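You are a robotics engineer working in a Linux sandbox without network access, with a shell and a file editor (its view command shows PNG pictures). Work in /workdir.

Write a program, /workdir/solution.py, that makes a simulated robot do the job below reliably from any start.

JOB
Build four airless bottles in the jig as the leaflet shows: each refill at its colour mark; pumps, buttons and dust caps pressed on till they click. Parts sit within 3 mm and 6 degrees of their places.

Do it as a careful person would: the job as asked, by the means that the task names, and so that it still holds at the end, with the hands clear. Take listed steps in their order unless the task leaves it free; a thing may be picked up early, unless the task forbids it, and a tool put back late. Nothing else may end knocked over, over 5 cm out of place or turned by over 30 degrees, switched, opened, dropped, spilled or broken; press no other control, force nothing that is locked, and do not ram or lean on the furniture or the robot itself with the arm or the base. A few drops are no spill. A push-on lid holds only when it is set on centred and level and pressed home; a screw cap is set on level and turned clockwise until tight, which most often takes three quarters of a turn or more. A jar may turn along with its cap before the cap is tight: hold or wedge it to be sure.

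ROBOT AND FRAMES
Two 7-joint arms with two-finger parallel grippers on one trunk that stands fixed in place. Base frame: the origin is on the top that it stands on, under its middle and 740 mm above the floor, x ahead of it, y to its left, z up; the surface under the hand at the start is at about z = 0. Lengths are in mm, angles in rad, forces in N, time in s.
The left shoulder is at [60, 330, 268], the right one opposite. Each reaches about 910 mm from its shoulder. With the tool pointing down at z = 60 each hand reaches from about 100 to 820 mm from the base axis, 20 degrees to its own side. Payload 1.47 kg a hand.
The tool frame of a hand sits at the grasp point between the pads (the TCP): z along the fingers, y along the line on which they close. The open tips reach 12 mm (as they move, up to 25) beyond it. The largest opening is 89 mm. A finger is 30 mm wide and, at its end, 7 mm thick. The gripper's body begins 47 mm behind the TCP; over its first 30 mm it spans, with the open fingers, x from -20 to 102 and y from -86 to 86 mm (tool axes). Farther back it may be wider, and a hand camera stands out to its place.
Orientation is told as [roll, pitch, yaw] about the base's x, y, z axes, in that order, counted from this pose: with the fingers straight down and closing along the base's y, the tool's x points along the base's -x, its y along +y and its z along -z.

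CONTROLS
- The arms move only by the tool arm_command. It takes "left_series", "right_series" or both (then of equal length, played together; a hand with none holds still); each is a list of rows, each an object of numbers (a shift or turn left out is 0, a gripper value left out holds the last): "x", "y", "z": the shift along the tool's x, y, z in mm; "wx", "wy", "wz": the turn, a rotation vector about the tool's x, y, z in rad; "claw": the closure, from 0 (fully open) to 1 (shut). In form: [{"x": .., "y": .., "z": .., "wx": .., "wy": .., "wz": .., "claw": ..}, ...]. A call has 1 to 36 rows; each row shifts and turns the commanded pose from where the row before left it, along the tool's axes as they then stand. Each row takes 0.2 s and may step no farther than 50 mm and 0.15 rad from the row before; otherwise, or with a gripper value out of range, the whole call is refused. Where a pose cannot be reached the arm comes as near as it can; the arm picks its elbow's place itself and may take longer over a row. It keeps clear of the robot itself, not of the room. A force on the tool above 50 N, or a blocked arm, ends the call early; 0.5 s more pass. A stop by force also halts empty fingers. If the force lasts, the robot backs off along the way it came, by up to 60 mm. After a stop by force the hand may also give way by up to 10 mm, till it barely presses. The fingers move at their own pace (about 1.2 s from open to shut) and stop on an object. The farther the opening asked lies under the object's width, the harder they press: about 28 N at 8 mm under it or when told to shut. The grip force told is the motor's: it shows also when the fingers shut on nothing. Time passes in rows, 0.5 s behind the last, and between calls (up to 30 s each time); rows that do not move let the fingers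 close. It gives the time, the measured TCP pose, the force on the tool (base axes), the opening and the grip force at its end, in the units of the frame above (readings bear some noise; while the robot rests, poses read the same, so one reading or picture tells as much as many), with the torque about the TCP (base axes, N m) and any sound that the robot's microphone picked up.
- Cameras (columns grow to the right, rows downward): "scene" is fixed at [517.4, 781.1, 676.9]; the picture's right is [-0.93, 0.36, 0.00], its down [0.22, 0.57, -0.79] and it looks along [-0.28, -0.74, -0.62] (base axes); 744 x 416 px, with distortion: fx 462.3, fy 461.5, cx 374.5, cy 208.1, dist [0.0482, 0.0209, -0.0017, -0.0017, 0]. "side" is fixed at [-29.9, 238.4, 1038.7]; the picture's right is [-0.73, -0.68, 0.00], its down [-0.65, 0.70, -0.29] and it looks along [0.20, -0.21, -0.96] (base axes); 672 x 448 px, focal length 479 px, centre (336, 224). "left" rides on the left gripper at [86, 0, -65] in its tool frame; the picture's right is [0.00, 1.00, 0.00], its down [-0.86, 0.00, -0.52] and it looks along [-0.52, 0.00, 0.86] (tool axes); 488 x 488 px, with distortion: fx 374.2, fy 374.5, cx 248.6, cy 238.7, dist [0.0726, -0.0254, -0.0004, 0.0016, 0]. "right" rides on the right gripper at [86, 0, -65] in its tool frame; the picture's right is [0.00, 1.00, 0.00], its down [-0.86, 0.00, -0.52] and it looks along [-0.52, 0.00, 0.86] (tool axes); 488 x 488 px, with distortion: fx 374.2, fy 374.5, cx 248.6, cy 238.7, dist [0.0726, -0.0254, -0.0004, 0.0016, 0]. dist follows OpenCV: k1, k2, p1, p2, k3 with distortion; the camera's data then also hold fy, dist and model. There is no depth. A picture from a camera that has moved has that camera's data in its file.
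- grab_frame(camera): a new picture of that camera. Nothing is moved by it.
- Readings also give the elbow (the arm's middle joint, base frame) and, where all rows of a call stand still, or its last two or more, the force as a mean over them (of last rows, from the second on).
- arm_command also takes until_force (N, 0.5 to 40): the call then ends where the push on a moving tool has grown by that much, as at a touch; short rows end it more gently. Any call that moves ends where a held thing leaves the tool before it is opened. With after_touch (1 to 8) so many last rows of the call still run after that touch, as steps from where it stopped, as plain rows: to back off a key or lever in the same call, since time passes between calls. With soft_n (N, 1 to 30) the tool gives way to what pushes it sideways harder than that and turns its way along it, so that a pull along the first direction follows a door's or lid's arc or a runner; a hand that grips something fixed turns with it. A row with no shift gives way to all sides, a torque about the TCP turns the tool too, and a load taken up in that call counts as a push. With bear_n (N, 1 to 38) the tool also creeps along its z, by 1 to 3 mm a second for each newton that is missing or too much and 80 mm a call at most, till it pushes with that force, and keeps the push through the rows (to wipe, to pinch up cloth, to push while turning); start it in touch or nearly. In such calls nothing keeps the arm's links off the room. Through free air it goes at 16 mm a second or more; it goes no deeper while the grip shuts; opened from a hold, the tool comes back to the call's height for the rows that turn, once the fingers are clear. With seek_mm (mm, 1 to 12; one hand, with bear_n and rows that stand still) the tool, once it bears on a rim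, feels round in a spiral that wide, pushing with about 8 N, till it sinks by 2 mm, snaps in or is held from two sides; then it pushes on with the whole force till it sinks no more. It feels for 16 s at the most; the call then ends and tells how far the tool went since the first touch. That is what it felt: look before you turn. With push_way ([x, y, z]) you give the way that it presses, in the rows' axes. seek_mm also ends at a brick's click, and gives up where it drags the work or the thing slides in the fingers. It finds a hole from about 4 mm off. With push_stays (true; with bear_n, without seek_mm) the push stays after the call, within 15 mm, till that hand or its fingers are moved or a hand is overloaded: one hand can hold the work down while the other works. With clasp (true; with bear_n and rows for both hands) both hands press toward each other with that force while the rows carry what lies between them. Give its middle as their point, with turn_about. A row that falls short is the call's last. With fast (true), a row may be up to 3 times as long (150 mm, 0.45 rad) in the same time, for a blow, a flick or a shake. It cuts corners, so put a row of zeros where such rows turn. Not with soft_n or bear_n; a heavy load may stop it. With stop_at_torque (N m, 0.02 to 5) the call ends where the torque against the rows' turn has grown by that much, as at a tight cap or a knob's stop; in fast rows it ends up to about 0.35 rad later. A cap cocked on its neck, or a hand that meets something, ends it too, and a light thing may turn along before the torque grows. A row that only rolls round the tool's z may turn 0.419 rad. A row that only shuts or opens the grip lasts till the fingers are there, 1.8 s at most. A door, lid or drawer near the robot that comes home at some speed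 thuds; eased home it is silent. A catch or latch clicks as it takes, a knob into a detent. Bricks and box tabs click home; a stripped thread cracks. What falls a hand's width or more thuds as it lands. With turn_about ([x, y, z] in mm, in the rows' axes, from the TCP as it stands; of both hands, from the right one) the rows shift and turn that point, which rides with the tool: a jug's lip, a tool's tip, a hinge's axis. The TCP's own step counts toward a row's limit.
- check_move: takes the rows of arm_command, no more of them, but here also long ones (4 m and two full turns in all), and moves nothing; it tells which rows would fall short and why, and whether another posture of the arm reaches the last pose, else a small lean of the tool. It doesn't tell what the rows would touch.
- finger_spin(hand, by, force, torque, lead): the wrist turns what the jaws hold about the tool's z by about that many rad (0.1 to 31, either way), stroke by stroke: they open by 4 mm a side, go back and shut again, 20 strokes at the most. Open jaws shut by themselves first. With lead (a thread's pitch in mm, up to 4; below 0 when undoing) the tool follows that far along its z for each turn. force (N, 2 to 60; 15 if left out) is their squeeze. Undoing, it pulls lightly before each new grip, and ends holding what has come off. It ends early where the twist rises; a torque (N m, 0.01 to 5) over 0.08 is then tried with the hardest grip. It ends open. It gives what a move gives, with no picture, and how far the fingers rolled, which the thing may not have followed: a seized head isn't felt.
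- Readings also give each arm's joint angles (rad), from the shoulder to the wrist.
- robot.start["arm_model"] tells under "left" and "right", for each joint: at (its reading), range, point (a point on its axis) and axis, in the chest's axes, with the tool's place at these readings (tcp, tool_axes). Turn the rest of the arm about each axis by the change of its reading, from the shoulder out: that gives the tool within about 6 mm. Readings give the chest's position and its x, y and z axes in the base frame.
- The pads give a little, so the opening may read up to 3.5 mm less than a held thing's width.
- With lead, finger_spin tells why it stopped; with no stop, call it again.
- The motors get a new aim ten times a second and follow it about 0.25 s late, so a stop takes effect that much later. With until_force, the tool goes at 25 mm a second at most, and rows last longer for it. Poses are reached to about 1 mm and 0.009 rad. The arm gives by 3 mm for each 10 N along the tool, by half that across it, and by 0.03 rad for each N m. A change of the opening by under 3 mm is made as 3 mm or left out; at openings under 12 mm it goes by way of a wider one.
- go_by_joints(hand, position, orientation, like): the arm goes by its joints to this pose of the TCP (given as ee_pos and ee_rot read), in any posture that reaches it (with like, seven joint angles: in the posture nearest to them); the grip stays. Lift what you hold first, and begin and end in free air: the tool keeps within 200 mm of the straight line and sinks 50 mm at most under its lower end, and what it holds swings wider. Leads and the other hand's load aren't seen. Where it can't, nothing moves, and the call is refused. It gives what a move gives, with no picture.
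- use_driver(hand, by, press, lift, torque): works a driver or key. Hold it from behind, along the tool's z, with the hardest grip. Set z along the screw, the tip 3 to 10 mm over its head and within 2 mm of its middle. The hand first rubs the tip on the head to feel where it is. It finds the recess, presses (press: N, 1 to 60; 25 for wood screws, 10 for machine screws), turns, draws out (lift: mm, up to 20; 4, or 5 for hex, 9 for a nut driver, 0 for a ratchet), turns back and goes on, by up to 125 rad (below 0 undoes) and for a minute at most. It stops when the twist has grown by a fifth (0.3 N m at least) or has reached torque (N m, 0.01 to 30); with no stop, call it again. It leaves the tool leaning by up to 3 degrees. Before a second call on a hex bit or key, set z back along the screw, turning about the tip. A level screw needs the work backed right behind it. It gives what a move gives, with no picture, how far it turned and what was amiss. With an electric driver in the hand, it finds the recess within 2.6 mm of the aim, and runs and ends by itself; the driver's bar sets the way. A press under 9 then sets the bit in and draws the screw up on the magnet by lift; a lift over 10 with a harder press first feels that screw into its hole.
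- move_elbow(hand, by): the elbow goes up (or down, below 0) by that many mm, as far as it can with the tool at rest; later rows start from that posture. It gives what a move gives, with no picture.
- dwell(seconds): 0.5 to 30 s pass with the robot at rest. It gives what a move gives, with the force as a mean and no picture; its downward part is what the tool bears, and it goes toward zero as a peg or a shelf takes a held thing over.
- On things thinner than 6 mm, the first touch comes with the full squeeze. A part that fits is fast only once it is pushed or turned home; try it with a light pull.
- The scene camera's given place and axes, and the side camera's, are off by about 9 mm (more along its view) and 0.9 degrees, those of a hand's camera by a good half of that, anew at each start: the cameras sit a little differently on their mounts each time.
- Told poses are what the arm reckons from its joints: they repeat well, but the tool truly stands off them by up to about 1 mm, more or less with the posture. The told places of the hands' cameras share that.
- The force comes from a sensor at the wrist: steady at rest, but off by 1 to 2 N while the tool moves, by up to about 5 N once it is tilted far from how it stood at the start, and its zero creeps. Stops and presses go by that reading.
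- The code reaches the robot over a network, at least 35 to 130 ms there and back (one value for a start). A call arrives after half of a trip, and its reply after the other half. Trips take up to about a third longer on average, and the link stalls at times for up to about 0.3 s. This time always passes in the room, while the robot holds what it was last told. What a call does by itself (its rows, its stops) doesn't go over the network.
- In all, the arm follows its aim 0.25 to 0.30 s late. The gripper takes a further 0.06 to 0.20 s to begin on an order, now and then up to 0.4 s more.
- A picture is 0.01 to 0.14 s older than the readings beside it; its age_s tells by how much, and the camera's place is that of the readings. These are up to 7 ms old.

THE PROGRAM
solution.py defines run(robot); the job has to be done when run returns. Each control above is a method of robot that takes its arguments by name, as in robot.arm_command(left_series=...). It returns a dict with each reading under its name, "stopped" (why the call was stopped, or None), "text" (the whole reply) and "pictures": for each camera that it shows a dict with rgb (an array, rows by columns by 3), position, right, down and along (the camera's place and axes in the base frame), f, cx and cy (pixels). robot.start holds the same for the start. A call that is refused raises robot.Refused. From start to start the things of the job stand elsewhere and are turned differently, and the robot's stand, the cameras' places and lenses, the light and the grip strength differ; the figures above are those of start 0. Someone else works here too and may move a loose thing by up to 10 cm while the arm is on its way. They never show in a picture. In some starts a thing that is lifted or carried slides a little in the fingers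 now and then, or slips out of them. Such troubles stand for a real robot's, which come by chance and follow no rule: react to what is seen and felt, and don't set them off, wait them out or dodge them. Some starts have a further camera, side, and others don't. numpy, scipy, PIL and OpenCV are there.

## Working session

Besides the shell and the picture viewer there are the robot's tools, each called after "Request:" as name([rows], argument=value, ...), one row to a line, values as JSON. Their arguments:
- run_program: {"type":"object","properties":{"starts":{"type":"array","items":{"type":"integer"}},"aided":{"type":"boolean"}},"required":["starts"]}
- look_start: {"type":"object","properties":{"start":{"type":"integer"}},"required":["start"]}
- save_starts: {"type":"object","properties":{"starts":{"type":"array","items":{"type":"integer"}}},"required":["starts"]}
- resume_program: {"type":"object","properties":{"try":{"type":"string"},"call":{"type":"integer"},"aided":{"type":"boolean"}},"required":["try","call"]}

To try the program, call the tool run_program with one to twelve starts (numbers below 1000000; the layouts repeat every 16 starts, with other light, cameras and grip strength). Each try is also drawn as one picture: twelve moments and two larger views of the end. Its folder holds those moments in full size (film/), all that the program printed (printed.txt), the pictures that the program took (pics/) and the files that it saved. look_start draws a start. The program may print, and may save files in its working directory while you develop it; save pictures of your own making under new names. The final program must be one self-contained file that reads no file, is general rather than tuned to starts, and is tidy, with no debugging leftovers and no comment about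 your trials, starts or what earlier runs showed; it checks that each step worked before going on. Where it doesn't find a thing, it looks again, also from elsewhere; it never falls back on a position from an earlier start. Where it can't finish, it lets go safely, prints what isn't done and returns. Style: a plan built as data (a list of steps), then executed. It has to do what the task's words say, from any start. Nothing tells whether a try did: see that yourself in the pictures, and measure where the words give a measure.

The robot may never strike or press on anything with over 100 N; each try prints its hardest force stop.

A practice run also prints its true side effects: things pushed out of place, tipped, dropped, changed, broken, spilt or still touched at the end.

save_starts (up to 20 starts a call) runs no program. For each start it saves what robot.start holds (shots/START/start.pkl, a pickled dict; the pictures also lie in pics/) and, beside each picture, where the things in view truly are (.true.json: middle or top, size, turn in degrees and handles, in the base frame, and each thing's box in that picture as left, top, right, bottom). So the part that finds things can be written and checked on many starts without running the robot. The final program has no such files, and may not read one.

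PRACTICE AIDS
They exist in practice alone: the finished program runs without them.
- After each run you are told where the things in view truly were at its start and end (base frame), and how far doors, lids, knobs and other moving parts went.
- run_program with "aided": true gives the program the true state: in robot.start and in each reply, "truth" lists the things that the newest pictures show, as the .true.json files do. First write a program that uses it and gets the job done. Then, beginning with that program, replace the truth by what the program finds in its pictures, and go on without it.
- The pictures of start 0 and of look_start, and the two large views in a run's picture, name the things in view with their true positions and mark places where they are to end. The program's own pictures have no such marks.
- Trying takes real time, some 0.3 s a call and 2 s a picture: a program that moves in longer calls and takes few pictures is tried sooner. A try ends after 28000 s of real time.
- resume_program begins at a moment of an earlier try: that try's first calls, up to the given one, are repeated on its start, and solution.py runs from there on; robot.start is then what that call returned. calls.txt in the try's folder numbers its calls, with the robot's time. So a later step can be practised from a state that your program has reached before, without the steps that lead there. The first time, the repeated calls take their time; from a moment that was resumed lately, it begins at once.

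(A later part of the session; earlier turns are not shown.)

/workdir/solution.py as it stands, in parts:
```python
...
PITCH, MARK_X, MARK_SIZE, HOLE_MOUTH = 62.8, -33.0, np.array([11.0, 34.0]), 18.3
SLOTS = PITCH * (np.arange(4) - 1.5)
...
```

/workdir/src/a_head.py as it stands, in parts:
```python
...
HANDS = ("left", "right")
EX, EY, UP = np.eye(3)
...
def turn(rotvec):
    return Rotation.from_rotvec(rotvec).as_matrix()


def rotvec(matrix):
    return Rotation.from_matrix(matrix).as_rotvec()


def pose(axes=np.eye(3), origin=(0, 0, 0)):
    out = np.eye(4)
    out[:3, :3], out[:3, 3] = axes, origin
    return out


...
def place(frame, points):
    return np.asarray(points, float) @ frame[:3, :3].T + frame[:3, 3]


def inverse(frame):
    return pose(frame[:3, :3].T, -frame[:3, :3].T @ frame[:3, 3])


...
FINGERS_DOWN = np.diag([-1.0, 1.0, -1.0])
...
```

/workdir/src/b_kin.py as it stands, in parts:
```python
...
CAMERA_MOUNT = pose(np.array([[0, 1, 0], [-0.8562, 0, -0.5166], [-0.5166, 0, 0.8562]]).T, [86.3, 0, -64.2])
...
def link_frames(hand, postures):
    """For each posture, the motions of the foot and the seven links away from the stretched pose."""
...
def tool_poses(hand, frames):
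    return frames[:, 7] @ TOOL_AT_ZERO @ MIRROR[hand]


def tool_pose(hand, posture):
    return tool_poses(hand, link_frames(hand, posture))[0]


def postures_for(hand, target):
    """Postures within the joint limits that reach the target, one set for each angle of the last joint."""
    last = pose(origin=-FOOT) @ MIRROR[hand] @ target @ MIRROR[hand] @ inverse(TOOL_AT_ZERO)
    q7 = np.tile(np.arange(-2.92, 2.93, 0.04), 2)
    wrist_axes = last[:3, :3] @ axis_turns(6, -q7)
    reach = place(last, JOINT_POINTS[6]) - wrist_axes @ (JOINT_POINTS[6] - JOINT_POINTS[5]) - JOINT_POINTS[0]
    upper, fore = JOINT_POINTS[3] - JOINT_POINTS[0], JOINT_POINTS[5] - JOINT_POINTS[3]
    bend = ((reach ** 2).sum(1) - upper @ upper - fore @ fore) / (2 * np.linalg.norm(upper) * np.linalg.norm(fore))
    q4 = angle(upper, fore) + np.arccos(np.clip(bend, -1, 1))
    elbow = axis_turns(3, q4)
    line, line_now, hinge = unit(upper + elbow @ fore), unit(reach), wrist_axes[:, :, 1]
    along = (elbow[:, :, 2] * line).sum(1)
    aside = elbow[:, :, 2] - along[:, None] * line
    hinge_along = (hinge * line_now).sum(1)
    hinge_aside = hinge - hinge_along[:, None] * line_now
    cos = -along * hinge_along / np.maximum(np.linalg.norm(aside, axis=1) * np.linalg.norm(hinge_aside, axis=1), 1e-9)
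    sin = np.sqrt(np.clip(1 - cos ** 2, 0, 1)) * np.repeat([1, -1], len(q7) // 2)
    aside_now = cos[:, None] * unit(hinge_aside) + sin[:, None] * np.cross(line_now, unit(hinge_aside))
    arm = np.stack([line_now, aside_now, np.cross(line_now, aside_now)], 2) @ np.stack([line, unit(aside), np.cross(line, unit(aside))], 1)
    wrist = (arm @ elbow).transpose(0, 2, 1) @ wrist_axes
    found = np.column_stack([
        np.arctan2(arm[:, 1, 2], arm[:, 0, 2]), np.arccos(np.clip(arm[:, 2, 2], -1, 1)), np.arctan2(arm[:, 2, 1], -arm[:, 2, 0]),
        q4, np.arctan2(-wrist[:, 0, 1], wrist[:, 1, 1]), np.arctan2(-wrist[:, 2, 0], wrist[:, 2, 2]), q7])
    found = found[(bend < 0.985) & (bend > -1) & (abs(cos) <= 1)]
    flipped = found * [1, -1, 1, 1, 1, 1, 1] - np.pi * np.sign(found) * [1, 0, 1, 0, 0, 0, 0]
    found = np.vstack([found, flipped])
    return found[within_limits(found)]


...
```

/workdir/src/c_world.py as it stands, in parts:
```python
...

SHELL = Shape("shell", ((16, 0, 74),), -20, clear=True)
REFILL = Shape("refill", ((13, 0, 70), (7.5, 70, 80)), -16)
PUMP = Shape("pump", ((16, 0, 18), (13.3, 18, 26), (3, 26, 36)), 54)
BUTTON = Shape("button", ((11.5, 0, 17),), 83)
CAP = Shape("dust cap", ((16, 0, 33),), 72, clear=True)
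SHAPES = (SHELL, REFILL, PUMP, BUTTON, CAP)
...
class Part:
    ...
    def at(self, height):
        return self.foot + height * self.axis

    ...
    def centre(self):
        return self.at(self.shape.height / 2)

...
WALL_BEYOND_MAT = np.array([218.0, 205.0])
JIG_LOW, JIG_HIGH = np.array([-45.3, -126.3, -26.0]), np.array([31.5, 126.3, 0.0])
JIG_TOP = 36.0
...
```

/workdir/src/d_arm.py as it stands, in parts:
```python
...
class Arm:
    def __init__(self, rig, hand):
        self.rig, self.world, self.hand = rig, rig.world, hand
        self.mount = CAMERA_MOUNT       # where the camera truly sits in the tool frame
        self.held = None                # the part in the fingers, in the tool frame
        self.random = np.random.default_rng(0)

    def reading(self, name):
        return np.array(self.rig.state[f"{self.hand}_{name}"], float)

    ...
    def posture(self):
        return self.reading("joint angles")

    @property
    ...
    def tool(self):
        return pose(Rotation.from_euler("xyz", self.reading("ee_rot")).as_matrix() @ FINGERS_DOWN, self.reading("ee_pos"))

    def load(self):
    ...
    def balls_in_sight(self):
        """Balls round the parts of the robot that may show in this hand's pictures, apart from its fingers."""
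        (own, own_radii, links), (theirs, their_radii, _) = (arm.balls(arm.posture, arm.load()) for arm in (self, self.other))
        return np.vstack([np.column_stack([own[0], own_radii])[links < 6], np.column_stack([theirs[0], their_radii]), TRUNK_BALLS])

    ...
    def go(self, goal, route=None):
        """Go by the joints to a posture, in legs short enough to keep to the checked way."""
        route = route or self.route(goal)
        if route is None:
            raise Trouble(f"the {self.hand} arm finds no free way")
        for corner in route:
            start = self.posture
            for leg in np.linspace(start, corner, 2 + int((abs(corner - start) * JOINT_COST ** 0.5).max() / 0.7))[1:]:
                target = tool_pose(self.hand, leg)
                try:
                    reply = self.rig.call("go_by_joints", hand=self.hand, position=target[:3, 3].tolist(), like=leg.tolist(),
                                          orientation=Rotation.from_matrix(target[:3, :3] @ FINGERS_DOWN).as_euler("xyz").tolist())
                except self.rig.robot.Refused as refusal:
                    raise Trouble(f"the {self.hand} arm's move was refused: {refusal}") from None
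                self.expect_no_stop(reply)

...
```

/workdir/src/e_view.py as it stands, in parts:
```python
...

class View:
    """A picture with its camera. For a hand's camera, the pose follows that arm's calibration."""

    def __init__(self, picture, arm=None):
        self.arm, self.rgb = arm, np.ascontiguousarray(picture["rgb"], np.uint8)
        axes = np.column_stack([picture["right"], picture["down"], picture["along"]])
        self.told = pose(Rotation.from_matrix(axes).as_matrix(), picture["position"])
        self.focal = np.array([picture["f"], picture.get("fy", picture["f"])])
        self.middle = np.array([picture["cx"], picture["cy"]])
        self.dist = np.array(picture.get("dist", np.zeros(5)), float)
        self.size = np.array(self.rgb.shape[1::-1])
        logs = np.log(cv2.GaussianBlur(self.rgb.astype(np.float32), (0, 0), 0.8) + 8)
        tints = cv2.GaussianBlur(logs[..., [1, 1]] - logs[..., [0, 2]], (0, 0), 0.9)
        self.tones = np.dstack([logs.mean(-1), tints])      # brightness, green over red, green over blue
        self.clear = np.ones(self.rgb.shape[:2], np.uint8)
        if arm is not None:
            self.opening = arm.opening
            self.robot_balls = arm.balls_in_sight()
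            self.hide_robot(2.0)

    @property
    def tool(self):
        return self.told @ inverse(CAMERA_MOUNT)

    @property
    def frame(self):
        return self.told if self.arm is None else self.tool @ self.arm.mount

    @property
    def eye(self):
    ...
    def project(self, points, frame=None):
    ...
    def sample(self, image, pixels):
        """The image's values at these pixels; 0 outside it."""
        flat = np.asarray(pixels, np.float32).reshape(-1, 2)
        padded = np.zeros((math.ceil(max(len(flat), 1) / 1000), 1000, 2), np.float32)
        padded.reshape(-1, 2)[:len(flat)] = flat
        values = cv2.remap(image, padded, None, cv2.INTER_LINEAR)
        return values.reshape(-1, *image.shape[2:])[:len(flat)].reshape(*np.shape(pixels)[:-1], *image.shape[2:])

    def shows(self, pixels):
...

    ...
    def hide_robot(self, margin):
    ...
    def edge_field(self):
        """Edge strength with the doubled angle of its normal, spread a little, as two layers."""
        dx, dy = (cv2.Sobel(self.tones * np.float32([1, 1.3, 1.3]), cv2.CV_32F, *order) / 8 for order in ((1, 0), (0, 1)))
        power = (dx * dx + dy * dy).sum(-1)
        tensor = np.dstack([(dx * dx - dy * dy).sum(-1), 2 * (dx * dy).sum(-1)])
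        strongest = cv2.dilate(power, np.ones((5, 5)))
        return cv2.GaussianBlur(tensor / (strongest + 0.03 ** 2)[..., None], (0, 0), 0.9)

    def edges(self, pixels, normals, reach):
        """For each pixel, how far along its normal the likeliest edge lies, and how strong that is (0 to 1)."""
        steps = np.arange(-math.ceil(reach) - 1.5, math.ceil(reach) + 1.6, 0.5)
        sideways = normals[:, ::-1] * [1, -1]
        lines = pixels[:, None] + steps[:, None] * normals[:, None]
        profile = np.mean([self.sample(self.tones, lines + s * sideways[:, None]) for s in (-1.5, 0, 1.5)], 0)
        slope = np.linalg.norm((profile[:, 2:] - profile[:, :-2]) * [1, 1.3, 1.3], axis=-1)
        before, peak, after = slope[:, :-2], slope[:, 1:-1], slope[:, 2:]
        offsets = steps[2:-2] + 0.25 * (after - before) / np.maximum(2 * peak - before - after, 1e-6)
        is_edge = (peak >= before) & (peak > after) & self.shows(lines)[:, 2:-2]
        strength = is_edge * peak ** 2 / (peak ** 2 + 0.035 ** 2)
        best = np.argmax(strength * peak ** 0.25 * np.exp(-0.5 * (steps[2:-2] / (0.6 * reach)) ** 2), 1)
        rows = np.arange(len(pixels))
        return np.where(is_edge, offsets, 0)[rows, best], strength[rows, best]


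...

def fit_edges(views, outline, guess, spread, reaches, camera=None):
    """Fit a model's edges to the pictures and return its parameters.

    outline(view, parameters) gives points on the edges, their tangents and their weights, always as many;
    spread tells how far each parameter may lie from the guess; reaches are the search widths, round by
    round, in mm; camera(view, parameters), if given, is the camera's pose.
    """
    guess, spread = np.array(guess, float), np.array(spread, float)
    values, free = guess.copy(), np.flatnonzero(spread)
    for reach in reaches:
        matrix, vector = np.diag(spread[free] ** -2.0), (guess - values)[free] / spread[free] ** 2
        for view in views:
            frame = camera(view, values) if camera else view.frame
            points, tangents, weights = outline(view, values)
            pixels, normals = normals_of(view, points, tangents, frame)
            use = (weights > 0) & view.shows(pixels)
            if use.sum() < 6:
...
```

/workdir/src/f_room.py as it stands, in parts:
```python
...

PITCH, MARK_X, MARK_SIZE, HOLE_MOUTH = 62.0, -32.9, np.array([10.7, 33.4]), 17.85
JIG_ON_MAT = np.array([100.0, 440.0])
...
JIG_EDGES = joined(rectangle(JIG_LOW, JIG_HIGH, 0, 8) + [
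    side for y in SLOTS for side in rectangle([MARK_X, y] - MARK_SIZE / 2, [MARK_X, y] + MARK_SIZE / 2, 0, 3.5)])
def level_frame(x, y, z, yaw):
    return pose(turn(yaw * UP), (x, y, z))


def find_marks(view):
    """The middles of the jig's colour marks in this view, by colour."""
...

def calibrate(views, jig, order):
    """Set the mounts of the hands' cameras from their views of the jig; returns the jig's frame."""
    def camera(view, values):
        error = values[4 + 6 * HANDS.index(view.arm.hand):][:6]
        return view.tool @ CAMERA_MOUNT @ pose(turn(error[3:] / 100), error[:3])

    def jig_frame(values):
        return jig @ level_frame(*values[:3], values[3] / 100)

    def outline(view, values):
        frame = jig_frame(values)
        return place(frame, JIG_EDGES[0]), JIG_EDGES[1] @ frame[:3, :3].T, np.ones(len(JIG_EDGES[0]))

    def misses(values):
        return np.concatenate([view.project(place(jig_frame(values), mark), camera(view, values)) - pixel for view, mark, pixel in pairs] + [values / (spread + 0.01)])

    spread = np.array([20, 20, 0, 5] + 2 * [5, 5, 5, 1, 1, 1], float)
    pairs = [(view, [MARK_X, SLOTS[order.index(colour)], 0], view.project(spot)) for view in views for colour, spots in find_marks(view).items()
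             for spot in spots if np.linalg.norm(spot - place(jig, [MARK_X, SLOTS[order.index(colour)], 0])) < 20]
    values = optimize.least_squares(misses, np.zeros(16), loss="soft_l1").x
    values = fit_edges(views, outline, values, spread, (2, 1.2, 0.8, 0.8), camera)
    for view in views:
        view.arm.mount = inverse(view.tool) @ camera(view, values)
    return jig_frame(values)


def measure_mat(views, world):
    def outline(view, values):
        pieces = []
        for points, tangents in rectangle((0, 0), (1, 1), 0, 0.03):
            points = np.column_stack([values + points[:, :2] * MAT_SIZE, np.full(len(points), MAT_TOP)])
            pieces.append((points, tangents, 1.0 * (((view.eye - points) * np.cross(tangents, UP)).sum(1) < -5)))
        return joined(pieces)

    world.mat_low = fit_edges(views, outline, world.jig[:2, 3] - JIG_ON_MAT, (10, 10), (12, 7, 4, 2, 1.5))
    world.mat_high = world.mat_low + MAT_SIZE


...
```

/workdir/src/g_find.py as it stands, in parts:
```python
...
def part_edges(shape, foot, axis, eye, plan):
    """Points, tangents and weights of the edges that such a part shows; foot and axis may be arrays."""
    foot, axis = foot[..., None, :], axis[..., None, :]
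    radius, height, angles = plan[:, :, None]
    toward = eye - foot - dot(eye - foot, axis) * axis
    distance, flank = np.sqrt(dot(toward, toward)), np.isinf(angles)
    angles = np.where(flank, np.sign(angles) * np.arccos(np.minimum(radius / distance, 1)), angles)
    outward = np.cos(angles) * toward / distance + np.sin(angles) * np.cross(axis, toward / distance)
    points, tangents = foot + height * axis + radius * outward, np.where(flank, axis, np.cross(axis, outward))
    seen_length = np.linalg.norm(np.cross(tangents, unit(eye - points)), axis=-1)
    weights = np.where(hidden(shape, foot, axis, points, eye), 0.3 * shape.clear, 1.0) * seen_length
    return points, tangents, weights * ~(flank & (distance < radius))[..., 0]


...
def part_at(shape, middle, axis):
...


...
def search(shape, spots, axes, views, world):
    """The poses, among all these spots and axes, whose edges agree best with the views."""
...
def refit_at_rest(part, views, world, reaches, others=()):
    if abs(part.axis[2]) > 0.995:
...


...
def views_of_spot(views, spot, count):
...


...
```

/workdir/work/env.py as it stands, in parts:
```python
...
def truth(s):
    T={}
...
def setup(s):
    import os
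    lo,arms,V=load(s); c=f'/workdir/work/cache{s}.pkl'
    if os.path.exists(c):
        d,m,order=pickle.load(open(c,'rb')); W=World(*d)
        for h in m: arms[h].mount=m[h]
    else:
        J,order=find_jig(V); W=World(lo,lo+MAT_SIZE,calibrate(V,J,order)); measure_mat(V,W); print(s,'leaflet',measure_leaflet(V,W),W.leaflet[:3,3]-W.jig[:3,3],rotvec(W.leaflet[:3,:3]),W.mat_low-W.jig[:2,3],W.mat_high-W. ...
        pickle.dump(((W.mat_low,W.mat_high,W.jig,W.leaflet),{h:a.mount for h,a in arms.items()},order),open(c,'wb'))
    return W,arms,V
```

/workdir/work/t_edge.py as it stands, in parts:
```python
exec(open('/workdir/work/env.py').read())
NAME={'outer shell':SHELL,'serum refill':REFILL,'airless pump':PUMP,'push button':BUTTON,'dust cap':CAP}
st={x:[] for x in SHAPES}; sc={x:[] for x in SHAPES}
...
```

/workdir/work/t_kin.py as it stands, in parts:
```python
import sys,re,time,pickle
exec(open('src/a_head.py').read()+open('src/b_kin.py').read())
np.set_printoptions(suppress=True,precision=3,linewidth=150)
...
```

```bash
cd /workdir && python3 - <<'E'
s=open('src/e_view.py').read()
a=s.index('        logs = np.log('); b=s.index('        self.clear = np.ones')
s=s[:a]+'''        self.shades = opponents(self.rgb.astype(np.float32))
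        self.level = cv2.GaussianBlur(self.shades[..., 0], (0, 0), 5) + 8
        self.tones = opponents(np.log(self.rgb.astype(np.float32) + 8))
'''+s[b:]
s=s.replace('''class View:''','''def opponents(image):
    """Brightness, green against red and green against blue, a little smoothed."""
    return np.dstack([cv2.GaussianBlur(image.mean(-1), (0, 0), 0.7), cv2.GaussianBlur(image[..., [1, 1]] - image[..., [0, 2]], (0, 0), 1.1)])


class View:''')
s=s.replace("cv2.Sobel(self.tones * np.float32([1, 1.3, 1.3]), cv2.CV_32F, *order) / 8 for","cv2.Sobel(self.shades, cv2.CV_32F, *order) / (8 * self.level[..., None]) for")
s=s.replace("self.sample(self.tones, lines + s","self.sample(self.shades, lines + s")
s=s.replace("np.linalg.norm((profile[:, 2:] - profile[:, :-2]) * [1, 1.3, 1.3], axis=-1)","np.linalg.norm(profile[:, 2:] - profile[:, :-2], axis=-1) / np.maximum(self.sample(self.level, pixels), 8)[:, None]")
open('src/e_view.py','w').write(s)
E
rm work/cache*; python3 work/j2.py | tail -1; python3 work/t_edge.py | grep -v leaflet
```

```text
[ 62.14 -32.95  11.16  33.81 -45.02  31.28 126.28  18.09] [0.13 0.09 0.05 0.14 0.13 0.09 0.24 0.06]
shell score [0.4  0.45 0.52 0.64] err [-0.1  -0.02] [0.23 0.2 ]
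   rim 16.0 0.0 o 0.58 s0.90 w1.0 | o 0.48 s0.82 w0.7 | o-0.15 s0.29 w0.3
   rim 16.0 74.0 o-0.07 s0.70 w1.0 | o 0.21 s0.81 w0.9 | o-0.27 s0.80 w1.0
   flank 16.0 o 0.34 s0.88 w0.5
refill score [0.6  0.65 0.69 0.74] err [-0.19 -0.04] [0.29 0.27]
   rim 7.5 70.0 o 1.31 s0.94 w1.0 | o 0.47 s0.95 w0.9 |       -         
   rim 7.5 80.0 o 0.69 s0.93 w1.0 | o 0.75 s0.98 w0.9 | o-0.47 s0.99 w1.0
   rim 13.0 0.0 o-0.20 s0.94 w1.0 | o-0.09 s0.93 w0.9 |       -         
   rim 13.0 70.0 o 0.16 s0.85 w1.0 | o 0.17 s0.93 w0.9 | o-1.07 s0.85 w1.0
   flank 7.5 o 0.47 s0.98 w0.4
   flank 13.0 o 0.09 s0.96 w0.4
pump score [0.37 0.49 0.55 0.64] err [-0.13  0.06] [0.22 0.27]
   rim 3.0 26.0 o 0.53 s0.76 w1.0 | o-0.12 s0.71 w0.8 |       -         
   rim 3.0 36.0 o 0.52 s0.73 w1.0 | o-0.07 s0.71 w0.8 | o-0.63 s0.68 w0.9
   rim 13.3 18.0 o 0.01 s0.80 w1.0 | o-0.10 s0.87 w0.9 |       -         
   rim 13.3 26.0 o 0.95 s0.80 w1.0 | o 0.21 s0.90 w0.9 | o-0.32 s0.91 w0.9
   rim 16.0 0.0 o-0.18 s0.67 w1.0 | o-0.20 s0.72 w0.9 |       -         
   rim 16.0 18.0 o 0.52 s0.91 w1.0 | o 0.31 s0.94 w0.9 | o-0.37 s0.95 w0.9
   flank 3.0 o-0.20 s0.70 w0.5
   flank 13.3 o-0.01 s0.93 w0.5
   flank 16.0 o 0.08 s0.90 w0.5
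button score [0.47 0.57 0.71 0.89] err [-0.08  0.08] [0.33 0.47]
   rim 11.5 0.0 o 0.06 s0.89 w1.0 | o-0.02 s0.94 w0.9 |       -         
   rim 11.5 17.0 o 0.32 s0.94 w1.0 | o-0.07 s0.98 w0.9 | o-0.76 s0.92 w1.0
   flank 11.5 o-0.14 s0.97 w0.4
dust cap score [0.47 0.51 0.6  0.65] err [-0.01  0.07] [0.18 0.27]
   rim 16.0 0.0 o 0.76 s0.91 w1.0 | o 0.58 s0.93 w0.7 | o-1.63 s0.61 w0.3
   rim 16.0 33.0 o 0.64 s0.67 w1.0 | o 0.27 s0.89 w0.9 | o-0.07 s0.87 w1.0
   flank 16.0 o 0.52 s0.94 w0.4
```

```bash
cd /workdir && sed -i 's/62.0, -32.9, np.array(\[10.7, 33.4\]), 17.85/62.0, -32.9, np.array([11.1, 33.8]), 18.0/' src/f_room.py && sed -i 's/-45.3, -126.3, -26.0/-45.0, -126.0, -26.0/; s/31.5, 126.3, 0.0/31.2, 126.0, 0.0/; s/(7.5, 70, 80)/(8, 70, 80)/; s/((16, 0, 74),)/((16.2, 0, 74),)/; s/((16, 0, 33),)/((16.3, 0, 33),)/' src/c_world.py && sed -i 's/0.3 \* shape.clear, 1.0/0.1 * shape.clear, 1.0/' src/g_find.py && rm work/cache*; cat > work/par.sh <<'E'
export OMP_NUM_THREADS=1 OPENBLAS_NUM_THREADS=1
p=$1; shift; a=(); b=(); i=0; for s in "$@"; do if [ $((i%2)) = 0 ]; then a+=($s); else b+=($s); fi; i=$((i+1)); done
python3 $p ${a[@]} > /tmp/a.txt 2>&1 & python3 $p ${b[@]} > /tmp/b.txt 2>&1; wait
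cat /tmp/a.txt /tmp/b.txt | sed 's/np.float64//g' | grep -v -e leaflet -e '^$' | cut -c1-260
E
bash work/par.sh work/t_find.py 0 1 2 5 | head -50
```

```text
0 [4, 4, 4, 6, 4] bgpy minscore [(0.49), (0.59), (0.48), (0.42), (0.58)] err [-0.03 -0.28] [0.37 0.43] rest [] 11 s
   odd pump [ 175. -270.   22.] [-0.39  0.01  0.92] 0.68
   odd refill [138. 420.  13.] [-1.  0.  0.] 0.59
   odd dust cap [ 529. -159.   16.] [1.   0.01 0.  ] 0.58
   odd button [ 545. -501.   11.] [-0.94  0.34  0.  ] 0.51
   odd button [547. 725.   8.] [0. 0. 1.] 0.42
2 [4, 4, 4, 4, 4] bgpy minscore [(0.49), (0.64), (0.51), (0.5), (0.56)] err [-0.5  0.4] [0.83 0.53] rest [] 13 s
   BAD push button [207.0, -378.0, 19.0] tilt 0 got button [-3.4  3.   3.8] [ 0.45 -0.01  0.89] 0.50
   BAD dust cap [189.0, -294.0, 27.0] tilt 0 got dust cap [ 0.7  4.1 -0.5] [0. 0. 1.] 0.65
   BAD airless pump [485.0, 14.0, 28.0] tilt 0 got pump [-2.9  0.2  0. ] [0. 0. 1.] 0.53
   BAD push button [324.0, -331.0, 19.0] tilt 0 got button [-1.6  3.1 -0.5] [0. 0. 1.] 0.54
   BAD dust cap [433.0, -396.0, 27.0] tilt 0 got dust cap [-3.   2.1 -0.5] [0. 0. 1.] 0.63
   odd pump [174. -51.  23.] [-0.36  0.    0.93] 0.56
   odd button [ 204. -375.   23.] [ 0.45 -0.01  0.89] 0.50
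1 [4, 4, 4, 4, 4] bgpy minscore [(0.49), (0.61), (0.48), (0.57), (0.48)] err [-0.76  0.33] [0.63 0.78] rest [] 12 s
5 [4, 4, 4, 4, 4] bgpy minscore [(0.55), (0.69), (0.54), (0.58), (0.39)] err [-0.26  0.1 ] [0.45 0.68] rest [((556.0), (-150.0), 28)] 11 s
   odd refill [555. 359.  13.] [ 1.   -0.03  0.  ] 0.70
   odd dust cap [ 165. -126.   16.] [ 1.   -0.01  0.  ] 0.45
   odd dust cap [ 530. -156.   16.] [1.   0.02 0.  ] 0.39
```

```bash
cd /workdir && python3 - <<'E' | grep -v leaflet
exec(open('work/env.py').read())
W,arms,V=setup(2)
for c,sh in (((433,-396,26.5),CAP),((430,-394,26.5),CAP),((324,-331,18.5),BUTTON)):
    p=part_at(sh,np.array(c,float),UP); vs=views_of_spot(V,p.foot,5)
    for n in (1,3,8):
        f=refit_at_rest(p,vs,W,(2.5,)*n); print(n,f.centre,round(f.score,2))
    print([(v.arm.hand,(f:=refit_at_rest(p,[v],W,(3,3,3,2,2,1))).centre[:2].round(1),round(f.score,2)) for v in vs])
for h,a in arms.items(): e=inverse(CAMERA_MOUNT)@a.mount; print(h,e[:3,3],57.3*rotvec(e[:3,:3]))
print([(v.arm.hand,v.tag,list(find_marks(v))) for v in V])
E
```

```text
1 [ 433.3  -395.83   26.5 ] 0.47
3 [ 434.09 -395.25   26.5 ] 0.59
8 [ 434.44 -394.75   26.5 ] 0.63
[('right', array([ 434.4, -394.7]), np.float64(0.83)), ('right', array([ 430.1, -394. ]), np.float64(0.84))]
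1 [ 430.03 -393.94   26.5 ] 0.63
3 [ 430.04 -393.88   26.5 ] 0.63
8 [ 430.04 -393.87   26.5 ] 0.63
[('right', array([ 431.4, -394.6]), np.float64(0.44)), ('right', array([ 430. , -393.8]), np.float64(0.85))]
1 [ 323.84 -330.56   18.5 ] 0.42
3 [ 323.49 -329.95   18.5 ] 0.49
8 [ 323.05 -329.28   18.5 ] 0.53
[('right', array([ 322.4, -329.2]), np.float64(0.77)), ('right', array([ 327.3, -330.7]), np.float64(0.75)), ('right', array([ 322.5, -327.5]), np.float64(0.83)), ('right', array([ 324.8, -328.8]), np.float64(0.84))]
left [-0.08  0.81  0.04] [-0.04 -0.07  0.02]
right [-3.96 -1.4   7.94] [-0.82  0.76 -0.01]
[('left', 'survey', []), ('left', 'survey', []), ('left', 'survey', []), ('left', 'survey', ['yellow', 'green', 'pink']), ('left', 'survey', ['blue', 'yellow', 'green', 'pink']), ('left', 'survey', []), ('left', 'jig', ['blue', 'yellow', 'green', 'pink']), ('left', 'jig', ['blue', 'yellow', 'green', 'pink']), ('left', 'jig', ['blue', 'green', 'pink']), ('left', 'jig', ['blue', 'yellow', 'green', 'pink']), ('right', 'survey', []), ('right', 'survey', []), ('right', 'survey', []), ('right', 'survey', ['blue', 'yellow', 'green']), ('right', 'jig', ['blue', 'yellow', 'green', 'pink']), ('right', 'jig', ['blue', 'yellow', 'green', 'pink']), ('right', 'jig', ['blue', 'pink']), ('right', 'jig', ['blue', 'yellow', 'green', 'pink'])]
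```

```bash
cd /workdir && cat > work/t_kinerr.py <<'E'
exec(open('/workdir/work/env.py').read())
NAME={'outer shell':SHELL,'serum refill':REFILL,'airless pump':PUMP,'push button':BUTTON,'dust cap':CAP}
for s in [int(a) for a in sys.argv[1:]]:
    W,arms,V=setup(s); P=[part_at(NAME[q['name']],np.array(q['centre'])-[0,0,NAME[q['name']].height%2/2],UP) for q in truth(s) if q['tilt']==0]
    J=level_frame(*(np.round(W.jig[:2,3]/10)*10),36,0)
    obs=[]
    for v in V:
        for p in P:
            if v.shows(v.project(np.array([p.foot,p.at(p.shape.height)]))).all() and np.linalg.norm(v.eye-p.centre)<520:
                g=np.array([(x,y,0) for x in range(-5,6) for y in range(-5,6)])+p.centre
                f=refit_at_rest(search(p.shape,g,UP[None],[v],W)[0][1],[v],W,(1.5,1,1,1),P)
                if f.score>0.55: obs.append((v,p.centre,v.project(f.centre)))
        for c,sp in find_marks(v).items(): obs.append((v,place(J,[MARK_X,SLOTS[list(COLOURS).index(c)],0]),v.project(sp[0])))
    for h,a in arms.items():
        O=[o for o in obs if o[0].arm is a]
        def res(x): return np.concatenate([v.project(X,v.tool@CAMERA_MOUNT@pose(turn(x[3:]/100),x[:3]))-px for v,X,px in O])
        e=inverse(CAMERA_MOUNT)@a.mount; x0=np.r_[e[:3,3],100*rotvec(e[:3,:3])]
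        x=optimize.least_squares(res,x0,loss='soft_l1').x
        r=res(x).reshape(-1,2); r0=res(x0).reshape(-1,2)
        pv=np.array([np.median(r[[o[0] is v for o in O]],0) for v in V if any(o[0] is v for o in O)])
        print(s,h,len(O),'jig-only',x0,'all',x,'rms',r0.std(0),r.std(0),'per view max',abs(pv).max(0))
E
bash work/par.sh work/t_kinerr.py 2 1 7 8 6 9 4 13
```

```text
2 left 55 jig-only [-0.08  0.81  0.04 -0.08 -0.12  0.04] all [-0.94  1.34 -1.16  0.01  0.02  0.11] rms [0.81 0.8 ] [0.74 0.69] per view max [0.96 1.16]
2 right 45 jig-only [-3.96 -1.4   7.94 -1.43  1.32 -0.01] all [-2.55 -2.27  4.73 -1.95  0.71 -0.17] rms [2.11 1.98] [1.69 1.3 ] per view max [2.57 3.5 ]
7 left 54 jig-only [-2.05 -3.38 -2.   -0.45 -0.16 -0.17] all [-2.67 -3.53 -3.23 -0.6  -0.06  0.13] rms [1.   0.81] [0.74 0.7 ] per view max [1.4  0.71]
7 right 39 jig-only [ 2.   -1.41  2.3   0.55  0.27 -0.28] all [ 1.36 -1.3   0.55  0.5   0.46  0.24] rms [1.3  1.04] [0.83 0.78] per view max [0.88 1.26]
6 left 61 jig-only [-1.62 -0.46  7.52 -1.52 -0.47  0.11] all [-1.4  -1.82  6.58 -2.21 -0.5   0.13] rms [0.94 1.17] [0.87 1.04] per view max [1.26 1.94]
6 right 46 jig-only [-3.42  1.58 11.34  0.18 -0.63 -0.53] all [-5.24  2.22 10.74  0.35 -0.09 -0.67] rms [1.62 1.45] [1.59 1.43] per view max [2.65 2.85]
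4 left 66 jig-only [ 5.89 -0.38  6.19 -0.46  0.67  0.37] all [ 6.05  0.2   4.58 -0.32  0.6   0.57] rms [0.84 0.95] [0.59 0.81] per view max [1.12 1.27]
4 right 49 jig-only [-1.54 -3.3   4.4  -0.68  0.31  0.24] all [-1.19 -3.2   3.28 -0.71  0.15  0.28] rms [0.61 0.86] [0.46 0.78] per view max [0.48 1.09]
1 left 65 jig-only [ 1.37 -0.76  2.49  0.24  0.35  0.4 ] all [1.81 0.51 0.73 0.53 0.15 0.44] rms [0.9  0.98] [0.68 0.79] per view max [0.88 1.34]
1 right 52 jig-only [-0.72 -0.44 -9.53 -0.52 -0.22  0.49] all [ -0.16   2.75 -12.75   0.39  -0.42   0.21] rms [1.55 1.34] [1.17 1.07] per view max [1.7  1.29]
8 left 60 jig-only [ 6.01  1.94 -1.22 -0.74 -0.69  0.33] all [ 4.53  2.5  -1.94 -0.63 -0.34  0.48] rms [0.85 0.56] [0.73 0.56] per view max [0.89 0.77]
8 right 44 jig-only [-2.04 -7.55  2.73 -1.03  0.55  1.04] all [-1.19 -6.12  0.56 -0.6   0.17  1.13] rms [1.22 0.95] [0.66 0.7 ] per view max [0.76 0.77]
9 left 62 jig-only [-5.8   2.39 11.74 -0.44  0.26 -1.22] all [-5.86  3.1  10.33 -0.22  0.2  -1.07] rms [1.25 1.24] [1.13 1.15] per view max [2.1  1.45]
9 right 51 jig-only [-1.68  4.72  2.73  0.17  0.4  -0.83] all [-1.01  5.71  3.01  0.48  0.14 -0.55] rms [0.94 1.17] [0.9 1. ] per view max [1.09 1.58]
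13 left 67 jig-only [ 0.32 -0.15  7.39  0.28  0.36 -0.17] all [-0.38 -0.34  6.13  0.    0.6  -0.27] rms [1.05 1.06] [0.87 0.97] per view max [1.54 1.29]
13 right 53 jig-only [ 1.57 -5.51  4.78 -2.09  0.23 -0.16] all [ 0.94 -3.38  3.34 -1.48  0.4  -0.24] rms [1.07 0.97] [0.75 0.88] per view max [0.78 1.52]
```

```bash
cd /workdir && python3 - <<'E'
s=open('work/t_kinerr.py').read()
a=s.index("        print(s,h,len(O)")
s=s[:a]+'''        vs=[v for v in V if any(o[0] is v for o in O)]
        def res2(x):
            F={}
            for v in vs:
                q=np.array(v.read[h+'_joint angles']); F[v]=v.tool@inverse(tool_pose(h,q))@tool_pose(h,q+x[6:]/100)@CAMERA_MOUNT@pose(turn(x[3:6]/100),x[:3])
            return np.r_[np.concatenate([v.project(X,F[v])-px for v,X,px in O]),x[6:]/.4]
        y=optimize.least_squares(res2,np.r_[x,np.zeros(7)],loss='soft_l1',diff_step=1e-4,x_scale=1).x; r2=res2(y)[:-7].reshape(-1,2)
        pv2=np.array([np.median(r2[[o[0] is v for o in O]],0) for v in vs])
        print(s,h,'rms',r.std(0),r2.std(0),'pvmax',abs(pv).max(0),abs(pv2).max(0),y[6:])
        if s==2 and h=='right':
            for v,a_,b_ in zip(vs,pv,pv2): print('    ',v.tag,a_,b_,np.array(v.read[h+'_joint angles']),(inverse(v.tool)@tool_pose(h,np.array(v.read[h+'_joint angles'])))[:3,3])
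'''
open('work/t_kinerr.py','w').write(s)
E
bash work/par.sh work/t_kinerr.py 2 1 7 9 6; grep -h age_s runs/006_start2/pics/*right.json | head -3; cat runs/006_start2/pics/0*right.json | tr -d ' \n' | grep -o '"age_s":[0-9.]*' | tr '\n' ' '
```

```text
2 left rms [0.74 0.69] [0.48 0.61] pvmax [0.96 1.16] [0.76 0.79] [-0.08 -0.44  0.16  0.14 -0.01 -0.07 -0.  ]
2 right rms [1.69 1.3 ] [0.53 0.66] pvmax [2.57 3.5 ] [0.63 1.19] [-0.26 -0.01 -0.15  0.19  0.01 -0.41 -0.  ]
     survey [-0.38  0.51] [0.41 0.26] [ 0.36 -0.45 -0.55  2.17 -0.02  1.87 -2.72] [-0.58 -0.54  0.48]
     survey [0.32 0.05] [-0.16  0.06] [ 0.28 -0.58 -0.51  2.43  0.16  0.87 -0.93] [ 0.28  0.51 -0.06]
     survey [ 1.56 -1.36] [ 0.42 -0.24] [ 0.44 -0.53 -0.14  2.49  0.17  0.68 -0.45] [-0.    0.36  1.05]
     survey [0.62 0.6 ] [-0.07  0.19] [ 0.46 -0.69 -0.27  2.44  0.34  1.55 -1.92] [-0.17  0.24  0.6 ]
     jig [-1.2   0.86] [-0.28 -0.51] [ 0.89 -0.11  0.11  2.21  0.08  1.12 -2.48] [ 0.03 -0.25  0.26]
     jig [-2.14 -1.03] [-0.22  0.46] [ 0.85 -0.12  0.1   2.21 -0.05  1.12  2.55] [-0.3   0.09 -0.31]
     jig [ 0.62 -3.5 ] [ 0.63 -1.19] [ 0.87 -0.05  0.08  2.17 -0.09  0.96  1.  ] [0.77 0.43 0.35]
     jig [2.57 0.05] [0.15 0.26] [ 0.91 -0.04  0.1   2.17  0.1   0.95 -0.92] [-0.05  0.66  0.08]
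7 left rms [0.74 0.7 ] [0.59 0.58] pvmax [1.4  0.71] [1.34 0.52] [ 0.08 -0.28  0.23  0.24 -0.11 -0.15 -0.  ]
7 right rms [0.83 0.78] [0.6  0.66] pvmax [0.88 1.26] [0.53 0.53] [-0.06  0.07 -0.04 -0.05 -0.08 -0.01  0.  ]
6 left rms [0.87 1.04] [0.41 0.63] pvmax [1.26 1.94] [0.65 0.74] [ 0.07 -0.11 -0.04  0.19 -0.22 -0.01 -0.  ]
6 right rms [1.59 1.43] [0.48 0.71] pvmax [2.65 2.85] [0.38 0.93] [ 0.17 -0.01  0.1  -0.49  0.12  0.45 -0.  ]
1 left rms [0.68 0.79] [0.5  0.69] pvmax [0.88 1.34] [0.98 0.66] [-0.02 -0.19  0.02 -0.11  0.02  0.13 -0.  ]
1 right rms [1.17 1.07] [0.4  0.67] pvmax [1.7  1.29] [0.62 0.69] [-0.12 -0.16  0.3   0.2  -0.3  -0.23  0.  ]
9 left rms [1.13 1.15] [0.43 0.67] pvmax [2.1  1.45] [0.57 0.69] [-0.04 -0.53 -0.03  0.11  0.04 -0.08  0.  ]
9 right rms [0.9 1. ] [0.44 0.68] pvmax [1.09 1.58] [0.43 0.37] [ 0.27 -0.03 -0.31 -0.1   0.07 -0.06 -0.  ]
{"position": [310.2, -236.1, 385.6], "right": [-0.0006, 1.0, -0.0011], "down": [0.8561, 0.0011, 0.5167], "along": [0.5167, -0.0006, -0.8561], "f": 374.2, "cx": 248.6, "cy": 238.7, "fy": 374.5, "dist": [0.0726, -0.0254, -0.0004, 0.0016, 0], "model": "radial", "age_s": 0.035}
{"position": [254.7, -355.4, 410.5], "right": [0.481, 0.8768, -0.0004], "down": [0.8768, -0.481, 0.0039], "along": [0.0032, -0.0023, -1.0], "f": 374.2, "cx": 248.6, "cy": 238.7, "fy": 374.5, "dist": [0.0726, -0.0254, -0.0004, 0.0016, 0], "model": "radial", "age_s": 0.021}
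{"position": [496.7, -355.5, 409.9], "right": [0.6013, -0.799, -0.0001], "down": [-0.799, -0.6013, 0.0058], "along": [-0.0046, -0.0035, -1.0], "f": 374.2, "cx": 248.6, "cy": 238.7, "fy": 374.5, "dist": [0.0726, -0.0254, -0.0004, 0.0016, 0], "model": "radial", "age_s": 0.037}
"age_s":0.035 "age_s":0.021 "age_s":0.037 "age_s":0.041 "age_s":0.027 "age_s":0.046 "age_s":0.019 "age_s":0.035 "age_s":0.043 
```

```bash
cd /workdir && python3 - <<'E'
s=open('src/d_arm.py').read()
s=s.replace('''        self.held = None ''','''        self.slack = np.zeros(7)        # how far the joints truly stand beyond their readings
        self.held = None ''')
s=s.replace('''        return self.reading("joint angles")
''','''        return self.reading("joint angles") + self.slack
''')
s=s.replace('''        return pose(Rotation.from_euler("xyz", self.reading("ee_rot")).as_matrix() @ FINGERS_DOWN, self.reading("ee_pos"))
''','''        told = pose(Rotation.from_euler("xyz", self.reading("ee_rot")).as_matrix() @ FINGERS_DOWN, self.reading("ee_pos"))
        return told @ tool_error(self.hand, self.reading("joint angles"), self.slack)
''')
s=s.replace('''.max() / 0.7))[1:]:
''','''.max() / 0.7))[1:] - self.slack:
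''')
open('src/d_arm.py','w').write(s)
s=open('src/b_kin.py').read()
s=s.replace('''def postures_for''','''def tool_error(hand, joints, slack):
    """Where the tool truly stands in its told frame when the joints are off their readings by slack."""
    told, true = tool_poses(hand, link_frames(hand, [joints, joints + slack]))
    return inverse(told) @ true


def postures_for''')
open('src/b_kin.py','w').write(s)
s=open('src/e_view.py').read()
a=s.index('        self.clear = np.ones(self.rgb'); b=s.index('    @property\n    def eye')
s=s[:a]+'''        self.clear, self.frame = np.ones(self.rgb.shape[:2], np.uint8), self.told
        if arm is not None:
            self.joints, self.opening, self.robot_balls = arm.reading("joint angles"), arm.opening, arm.balls_in_sight()
            self.follow_calibration()

    def tool_with(self, slack):
        return self.told @ inverse(CAMERA_MOUNT) @ tool_error(self.arm.hand, self.joints, slack)

    def follow_calibration(self):
        self.tool = self.tool_with(self.arm.slack)
        self.frame = self.tool @ self.arm.mount
        self.hide_robot(1.5)

'''+s[b:]
open('src/e_view.py','w').write(s)
s=open('src/f_room.py').read()
a=s.index('def calibrate'); b=s.index('def measure_mat')
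s=s[:a]+'''def calibrate(views, jig, order):
    """Set the cameras' mounts and the joints' slack from views of the jig; returns the jig's frame."""
    def errors(hand, values):
        own = values[3 + 12 * HANDS.index(hand):][:12]
        return CAMERA_MOUNT @ pose(turn(own[3:6] / 100), own[:3]), np.append(own[6:] / 100, 0)

    def camera(view, values):
        mount, slack = errors(view.arm.hand, values)
        return view.tool_with(slack) @ mount

    def jig_frame(values):
        return jig @ level_frame(*values[:2], 0, values[2] / 100)

    def outline(view, values):
        frame = jig_frame(values)
        return place(frame, JIG_EDGES[0]), JIG_EDGES[1] @ frame[:3, :3].T, np.full(len(JIG_EDGES[0]), 0.25)

    def misses(values):
        return np.concatenate([(view.project(place(jig_frame(values), marks), camera(view, values)) - pixels).ravel()
                               for view, marks, pixels in pairs] + [values / spread])

    spread, pairs = np.array([20, 20, 5] + 2 * ([5] * 3 + [1] * 3 + [0.25] * 6), float), []
    for view in views:
        seen = [(mark, spot) for colour, spots in find_marks(view).items() for spot in spots
                if np.linalg.norm(spot - place(jig, mark := (MARK_X, SLOTS[order.index(colour)], 0))) < 20]
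        if seen:
            pairs.append((view, [mark for mark, _ in seen], view.project([spot for _, spot in seen])))
    values = optimize.least_squares(misses, np.zeros(len(spread)), loss="soft_l1").x
    values = fit_edges([view for view, _, _ in pairs], outline, np.zeros(len(spread)), spread, (2, 1.2, 0.9, 0.9, 0.9), camera, values)
    for view in views:
        view.arm.mount, view.arm.slack = errors(view.arm.hand, values)
        view.follow_calibration()
    return jig_frame(values)


'''+s[b:]
open('src/f_room.py','w').write(s)
s=open('src/e_view.py').read()
s=s.replace("def fit_edges(views, outline, guess, spread, reaches, camera=None):","def fit_edges(views, outline, guess, spread, reaches, camera=None, start=None):")
s=s.replace("values, free = guess.copy(), np.flatnonzero(spread)","values, free = np.array(guess if start is None else start), np.flatnonzero(spread)")
s=s.replace("round, in mm; camera(view, parameters), if given, is the camera's pose.","round, in mm; camera(view, parameters), if given, is the camera's pose; start, if given, is a better first guess.")
open('src/e_view.py','w').write(s)
s=open('work/env.py').read()
s=s.replace("        for h in m: arms[h].mount=m[h]\n","        for h in m: arms[h].mount,arms[h].slack=m[h]\n        for v in V: v.follow_calibration()\n").replace("{h:a.mount for","{h:(a.mount,a.slack) for")
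open('work/env.py','w').write(s)
E
rm work/cache*; bash work/par.sh work/t_find.py 0 1 2 3 4 5 6 7 8 9 10 11 12 13 15 | head -100
```

```text
0 [4, 4, 4, 4, 4] bgpy minscore [(0.52), (0.68), (0.52), (0.67), (0.56)] err [-0.34 -0.24] [0.38 0.44] rest [] 10 s
   odd pump [ 174. -270.   22.] [-0.39 -0.    0.92] 0.69
   odd refill [138. 420.  13.] [-1.    0.02  0.  ] 0.68
   odd dust cap [ 529. -158.   16.] [1. 0. 0.] 0.56
2 [4, 4, 4, 4, 4] bgpy minscore [(0.6), (0.7), (0.51), (0.61), (0.55)] err [-0.74  0.23] [0.4  0.43] rest [] 8 s
   BAD airless pump [485.0, 14.0, 28.0] tilt 0 got pump [-3.1  0.1  0. ] [0. 0. 1.] 0.58
   BAD dust cap [433.0, -396.0, 27.0] tilt 0 got dust cap [-2.3  0.3 -0.5] [0. 0. 1.] 0.67
   BAD airless pump [452.0, -127.0, 28.0] tilt 0 got pump [-2.1  2.7  0. ] [0. 0. 1.] 0.51
   odd pump [171. -51.  21.] [-0.38 -0.01  0.93] 0.68
4 [4, 4, 4, 4, 4] bgpy minscore [(0.46), (0.6), (0.54), (0.63), (0.5)] err [-0.02 -0.23] [0.54 0.55] rest [((556.0), (-497.0), 44)] 10 s
   BAD dust cap [217.0, -299.0, 27.0] tilt 0 got dust cap [ 2.5  0.4 -0.5] [0. 0. 1.] 0.50
   BAD airless pump [453.0, 175.0, 28.0] tilt 0 got pump [-2.7 -0.7  0. ] [0. 0. 1.] 0.55
   odd button [ 528. -126.   11.] [-0.97  0.24  0.  ] 0.73
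6 [4, 4, 4, 4, 4] bgpy minscore [(0.59), (0.69), (0.49), (0.61), (0.57)] err [ 0.07 -0.43] [0.76 0.5 ] rest [] 8 s
   BAD serum refill [571.0, 165.0, 13.0] tilt 90 got refill [-2.2 -0.7 -0. ] [ 1.   -0.03  0.  ] 0.77
   odd refill [569. 164.  13.] [ 1.   -0.03  0.  ] 0.77
8 [4, 4, 4, 4, 3] bgpy minscore [(0.64), (0.69), (0.51), (0.62), (0.67)] err [-0.07  0.33] [0.5  0.42] rest [((103.0), (-49.0), 306), ((304.0), (-6.0), 63)] 9 s
   BAD dust cap [105.0, -49.0, 16.0] tilt 90 got button [ 44.4 141.4   2.5] [0. 0. 1.] 0.62
   BAD airless pump [414.0, -13.0, 28.0] tilt 0 got pump [-1.8  2.9  0. ] [0. 0. 1.] 0.55
   odd pump [122. 156.  21.] [-0.36 -0.01  0.93] 0.57
10 [4, 4, 4, 4, 4] bgpy minscore [(0.44), (0.68), (0.56), (0.57), (0.67)] err [-0.2  -0.28] [0.38 0.57] rest [] 7 s
   BAD push button [176.0, -366.0, 13.0] tilt 30 got button [2.5 0.2 5.5] [0. 0. 1.] 0.57
   odd pump [ 173. -120.   22.] [-0.37  0.01  0.93] 0.67
   odd shell [292. 177.  47.] [0. 0. 1.] 0.44
12 [4, 4, 4, 4, 4] bgpy minscore [(0.42), (0.65), (0.56), (0.74), (0.47)] err [-0.12  0.03] [0.95 0.57] rest [] 7 s
   odd shell [162. 210.  37.] [0. 0. 1.] 0.42
15 [3, 4, 4, 4, 5] bgpy minscore [(0.63), (0.64), (0.57), (0.61), (0.46)] err [-0.07  0.09] [0.39 0.5 ] rest [] 5 s
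   BAD outer shell [385.0, 35.0, 47.0] tilt 0 got dust cap [ -0.5   0.9 -20.5] [0. 0. 1.] 0.46
   BAD push button [355.0, -450.0, 19.0] tilt 0 got button [-3.2  1.8 -0.5] [0. 0. 1.] 0.63
1 [4, 4, 4, 4, 4] bgpy minscore [(0.5), (0.61), (0.48), (0.6), (0.59)] err [-1.05  0.13] [0.66 0.75] rest [] 11 s
   BAD airless pump [391.0, 58.0, 28.0] tilt 0 got pump [-3.  -3.6  0. ] [0. 0. 1.] 0.49
   BAD dust cap [492.0, -472.0, 27.0] tilt 0 got dust cap [-1.8  1.9 -0.5] [0. 0. 1.] 0.59
3 [4, 4, 4, 4, 3] bgpy minscore [(0.48), (0.68), (0.51), (0.63), (0.58)] err [-0.69 -0.06] [0.64 0.53] rest [((541.0), (-196.0), 338)] 12 s
   odd pump [168. 105.  21.] [-0.36  0.01  0.93] 0.52
5 [4, 4, 4, 4, 4] bgpy minscore [(0.54), (0.68), (0.48), (0.58), (0.39)] err [-0.34 -0.16] [0.55 0.69] rest [((556.0), (-150.0), 28)] 11 s
   BAD airless pump [282.0, -63.0, 28.0] tilt 0 got pump [0.  2.9 0. ] [0. 0. 1.] 0.48
   odd refill [555. 359.  13.] [ 1.   -0.03  0.  ] 0.68
   odd dust cap [ 165. -126.   16.] [ 1. -0.  0.] 0.47
   odd dust cap [ 530. -156.   16.] [1.   0.01 0.  ] 0.39
7 [4, 4, 4, 4, 4] bgpy minscore [(0.49), (0.58), (0.43), (0.64), (0.62)] err [-0.27  0.71] [0.66 0.54] rest [] 8 s
   BAD airless pump [175.0, 23.0, 24.0] tilt 28 got pump [ 1.7 -1.3 -1.3] [-0.47  0.01  0.89] 0.60
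   BAD dust cap [488.0, -365.0, 27.0] tilt 0 got dust cap [ 2.4  1.1 -0.5] [0. 0. 1.] 0.62
   BAD airless pump [433.0, -73.0, 28.0] tilt 0 got pump [-1.1  2.8  0. ] [0. 0. 1.] 0.43
   odd button [ 532. -310.   11.] [1.   0.01 0.  ] 0.72
   odd pump [177.  22.  23.] [-0.47  0.01  0.89] 0.60
   odd pump [432. -70.  28.] [0. 0. 1.] 0.43
9 [3, 4, 4, 4, 3] bgpy minscore [(0.55), (0.61), (0.55), (0.72), (0.62)] err [-0.65 -0.28] [0.59 0.54] rest [((141.0), (234.0), 458), ((163.0), (50.0), 291), ((296.0), (435.0), 201)] 10 s
   BAD outer shell [132.0, 232.0, 16.0] tilt 90 got pump [  34.  -125.9    2. ] [0. 0. 1.] 0.55
   BAD dust cap [169.0, 50.0, 21.0] tilt 20 got pump [-3.  56.1 -3. ] [0. 0. 1.] 0.55
11 [3, 4, 4, 4, 4] bgpy minscore [(0.61), (0.67), (0.47), (0.66), (0.5)] err [-0.11  0.43] [0.31 0.5 ] rest [((170.0), (198.0), 266)] 9 s
   BAD outer shell [168.0, 197.0, 37.0] tilt 0 got refill [43.8 74.4 13. ] [0. 0. 1.] 0.76
   BAD airless pump [170.0, -26.0, 23.0] tilt 21 got pump [ 0.7  1.3 -2. ] [-0.33  0.    0.94] 0.63
   odd dust cap [ 162. -283.   16.] [ 1. -0.  0.] 0.65
   odd pump [171. -25.  21.] [-0.33  0.    0.94] 0.63
   odd dust cap [ 531. -288.   16.] [ 1.   -0.03  0.  ] 0.50
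13 [4, 4, 4, 4, 4] bgpy minscore [(0.55), (0.51), (0.52), (0.52), (0.41)] err [-0.81 -0.01] [0.38 0.69] rest [] 8 s
   BAD airless pump [341.0, 61.0, 28.0] tilt 0 got pump [-2.9 -0.6  0. ] [0. 0. 1.] 0.52
   BAD airless pump [428.0, 272.0, 28.0] tilt 0 got pump [-1.8 -1.6  0. ] [0. 0. 1.] 0.56
   odd refill [ 96. 414.  13.] [-1.   -0.02  0.  ] 0.51
   odd dust cap [ 495. -231.   16.] [1.   0.03 0.  ] 0.41
```

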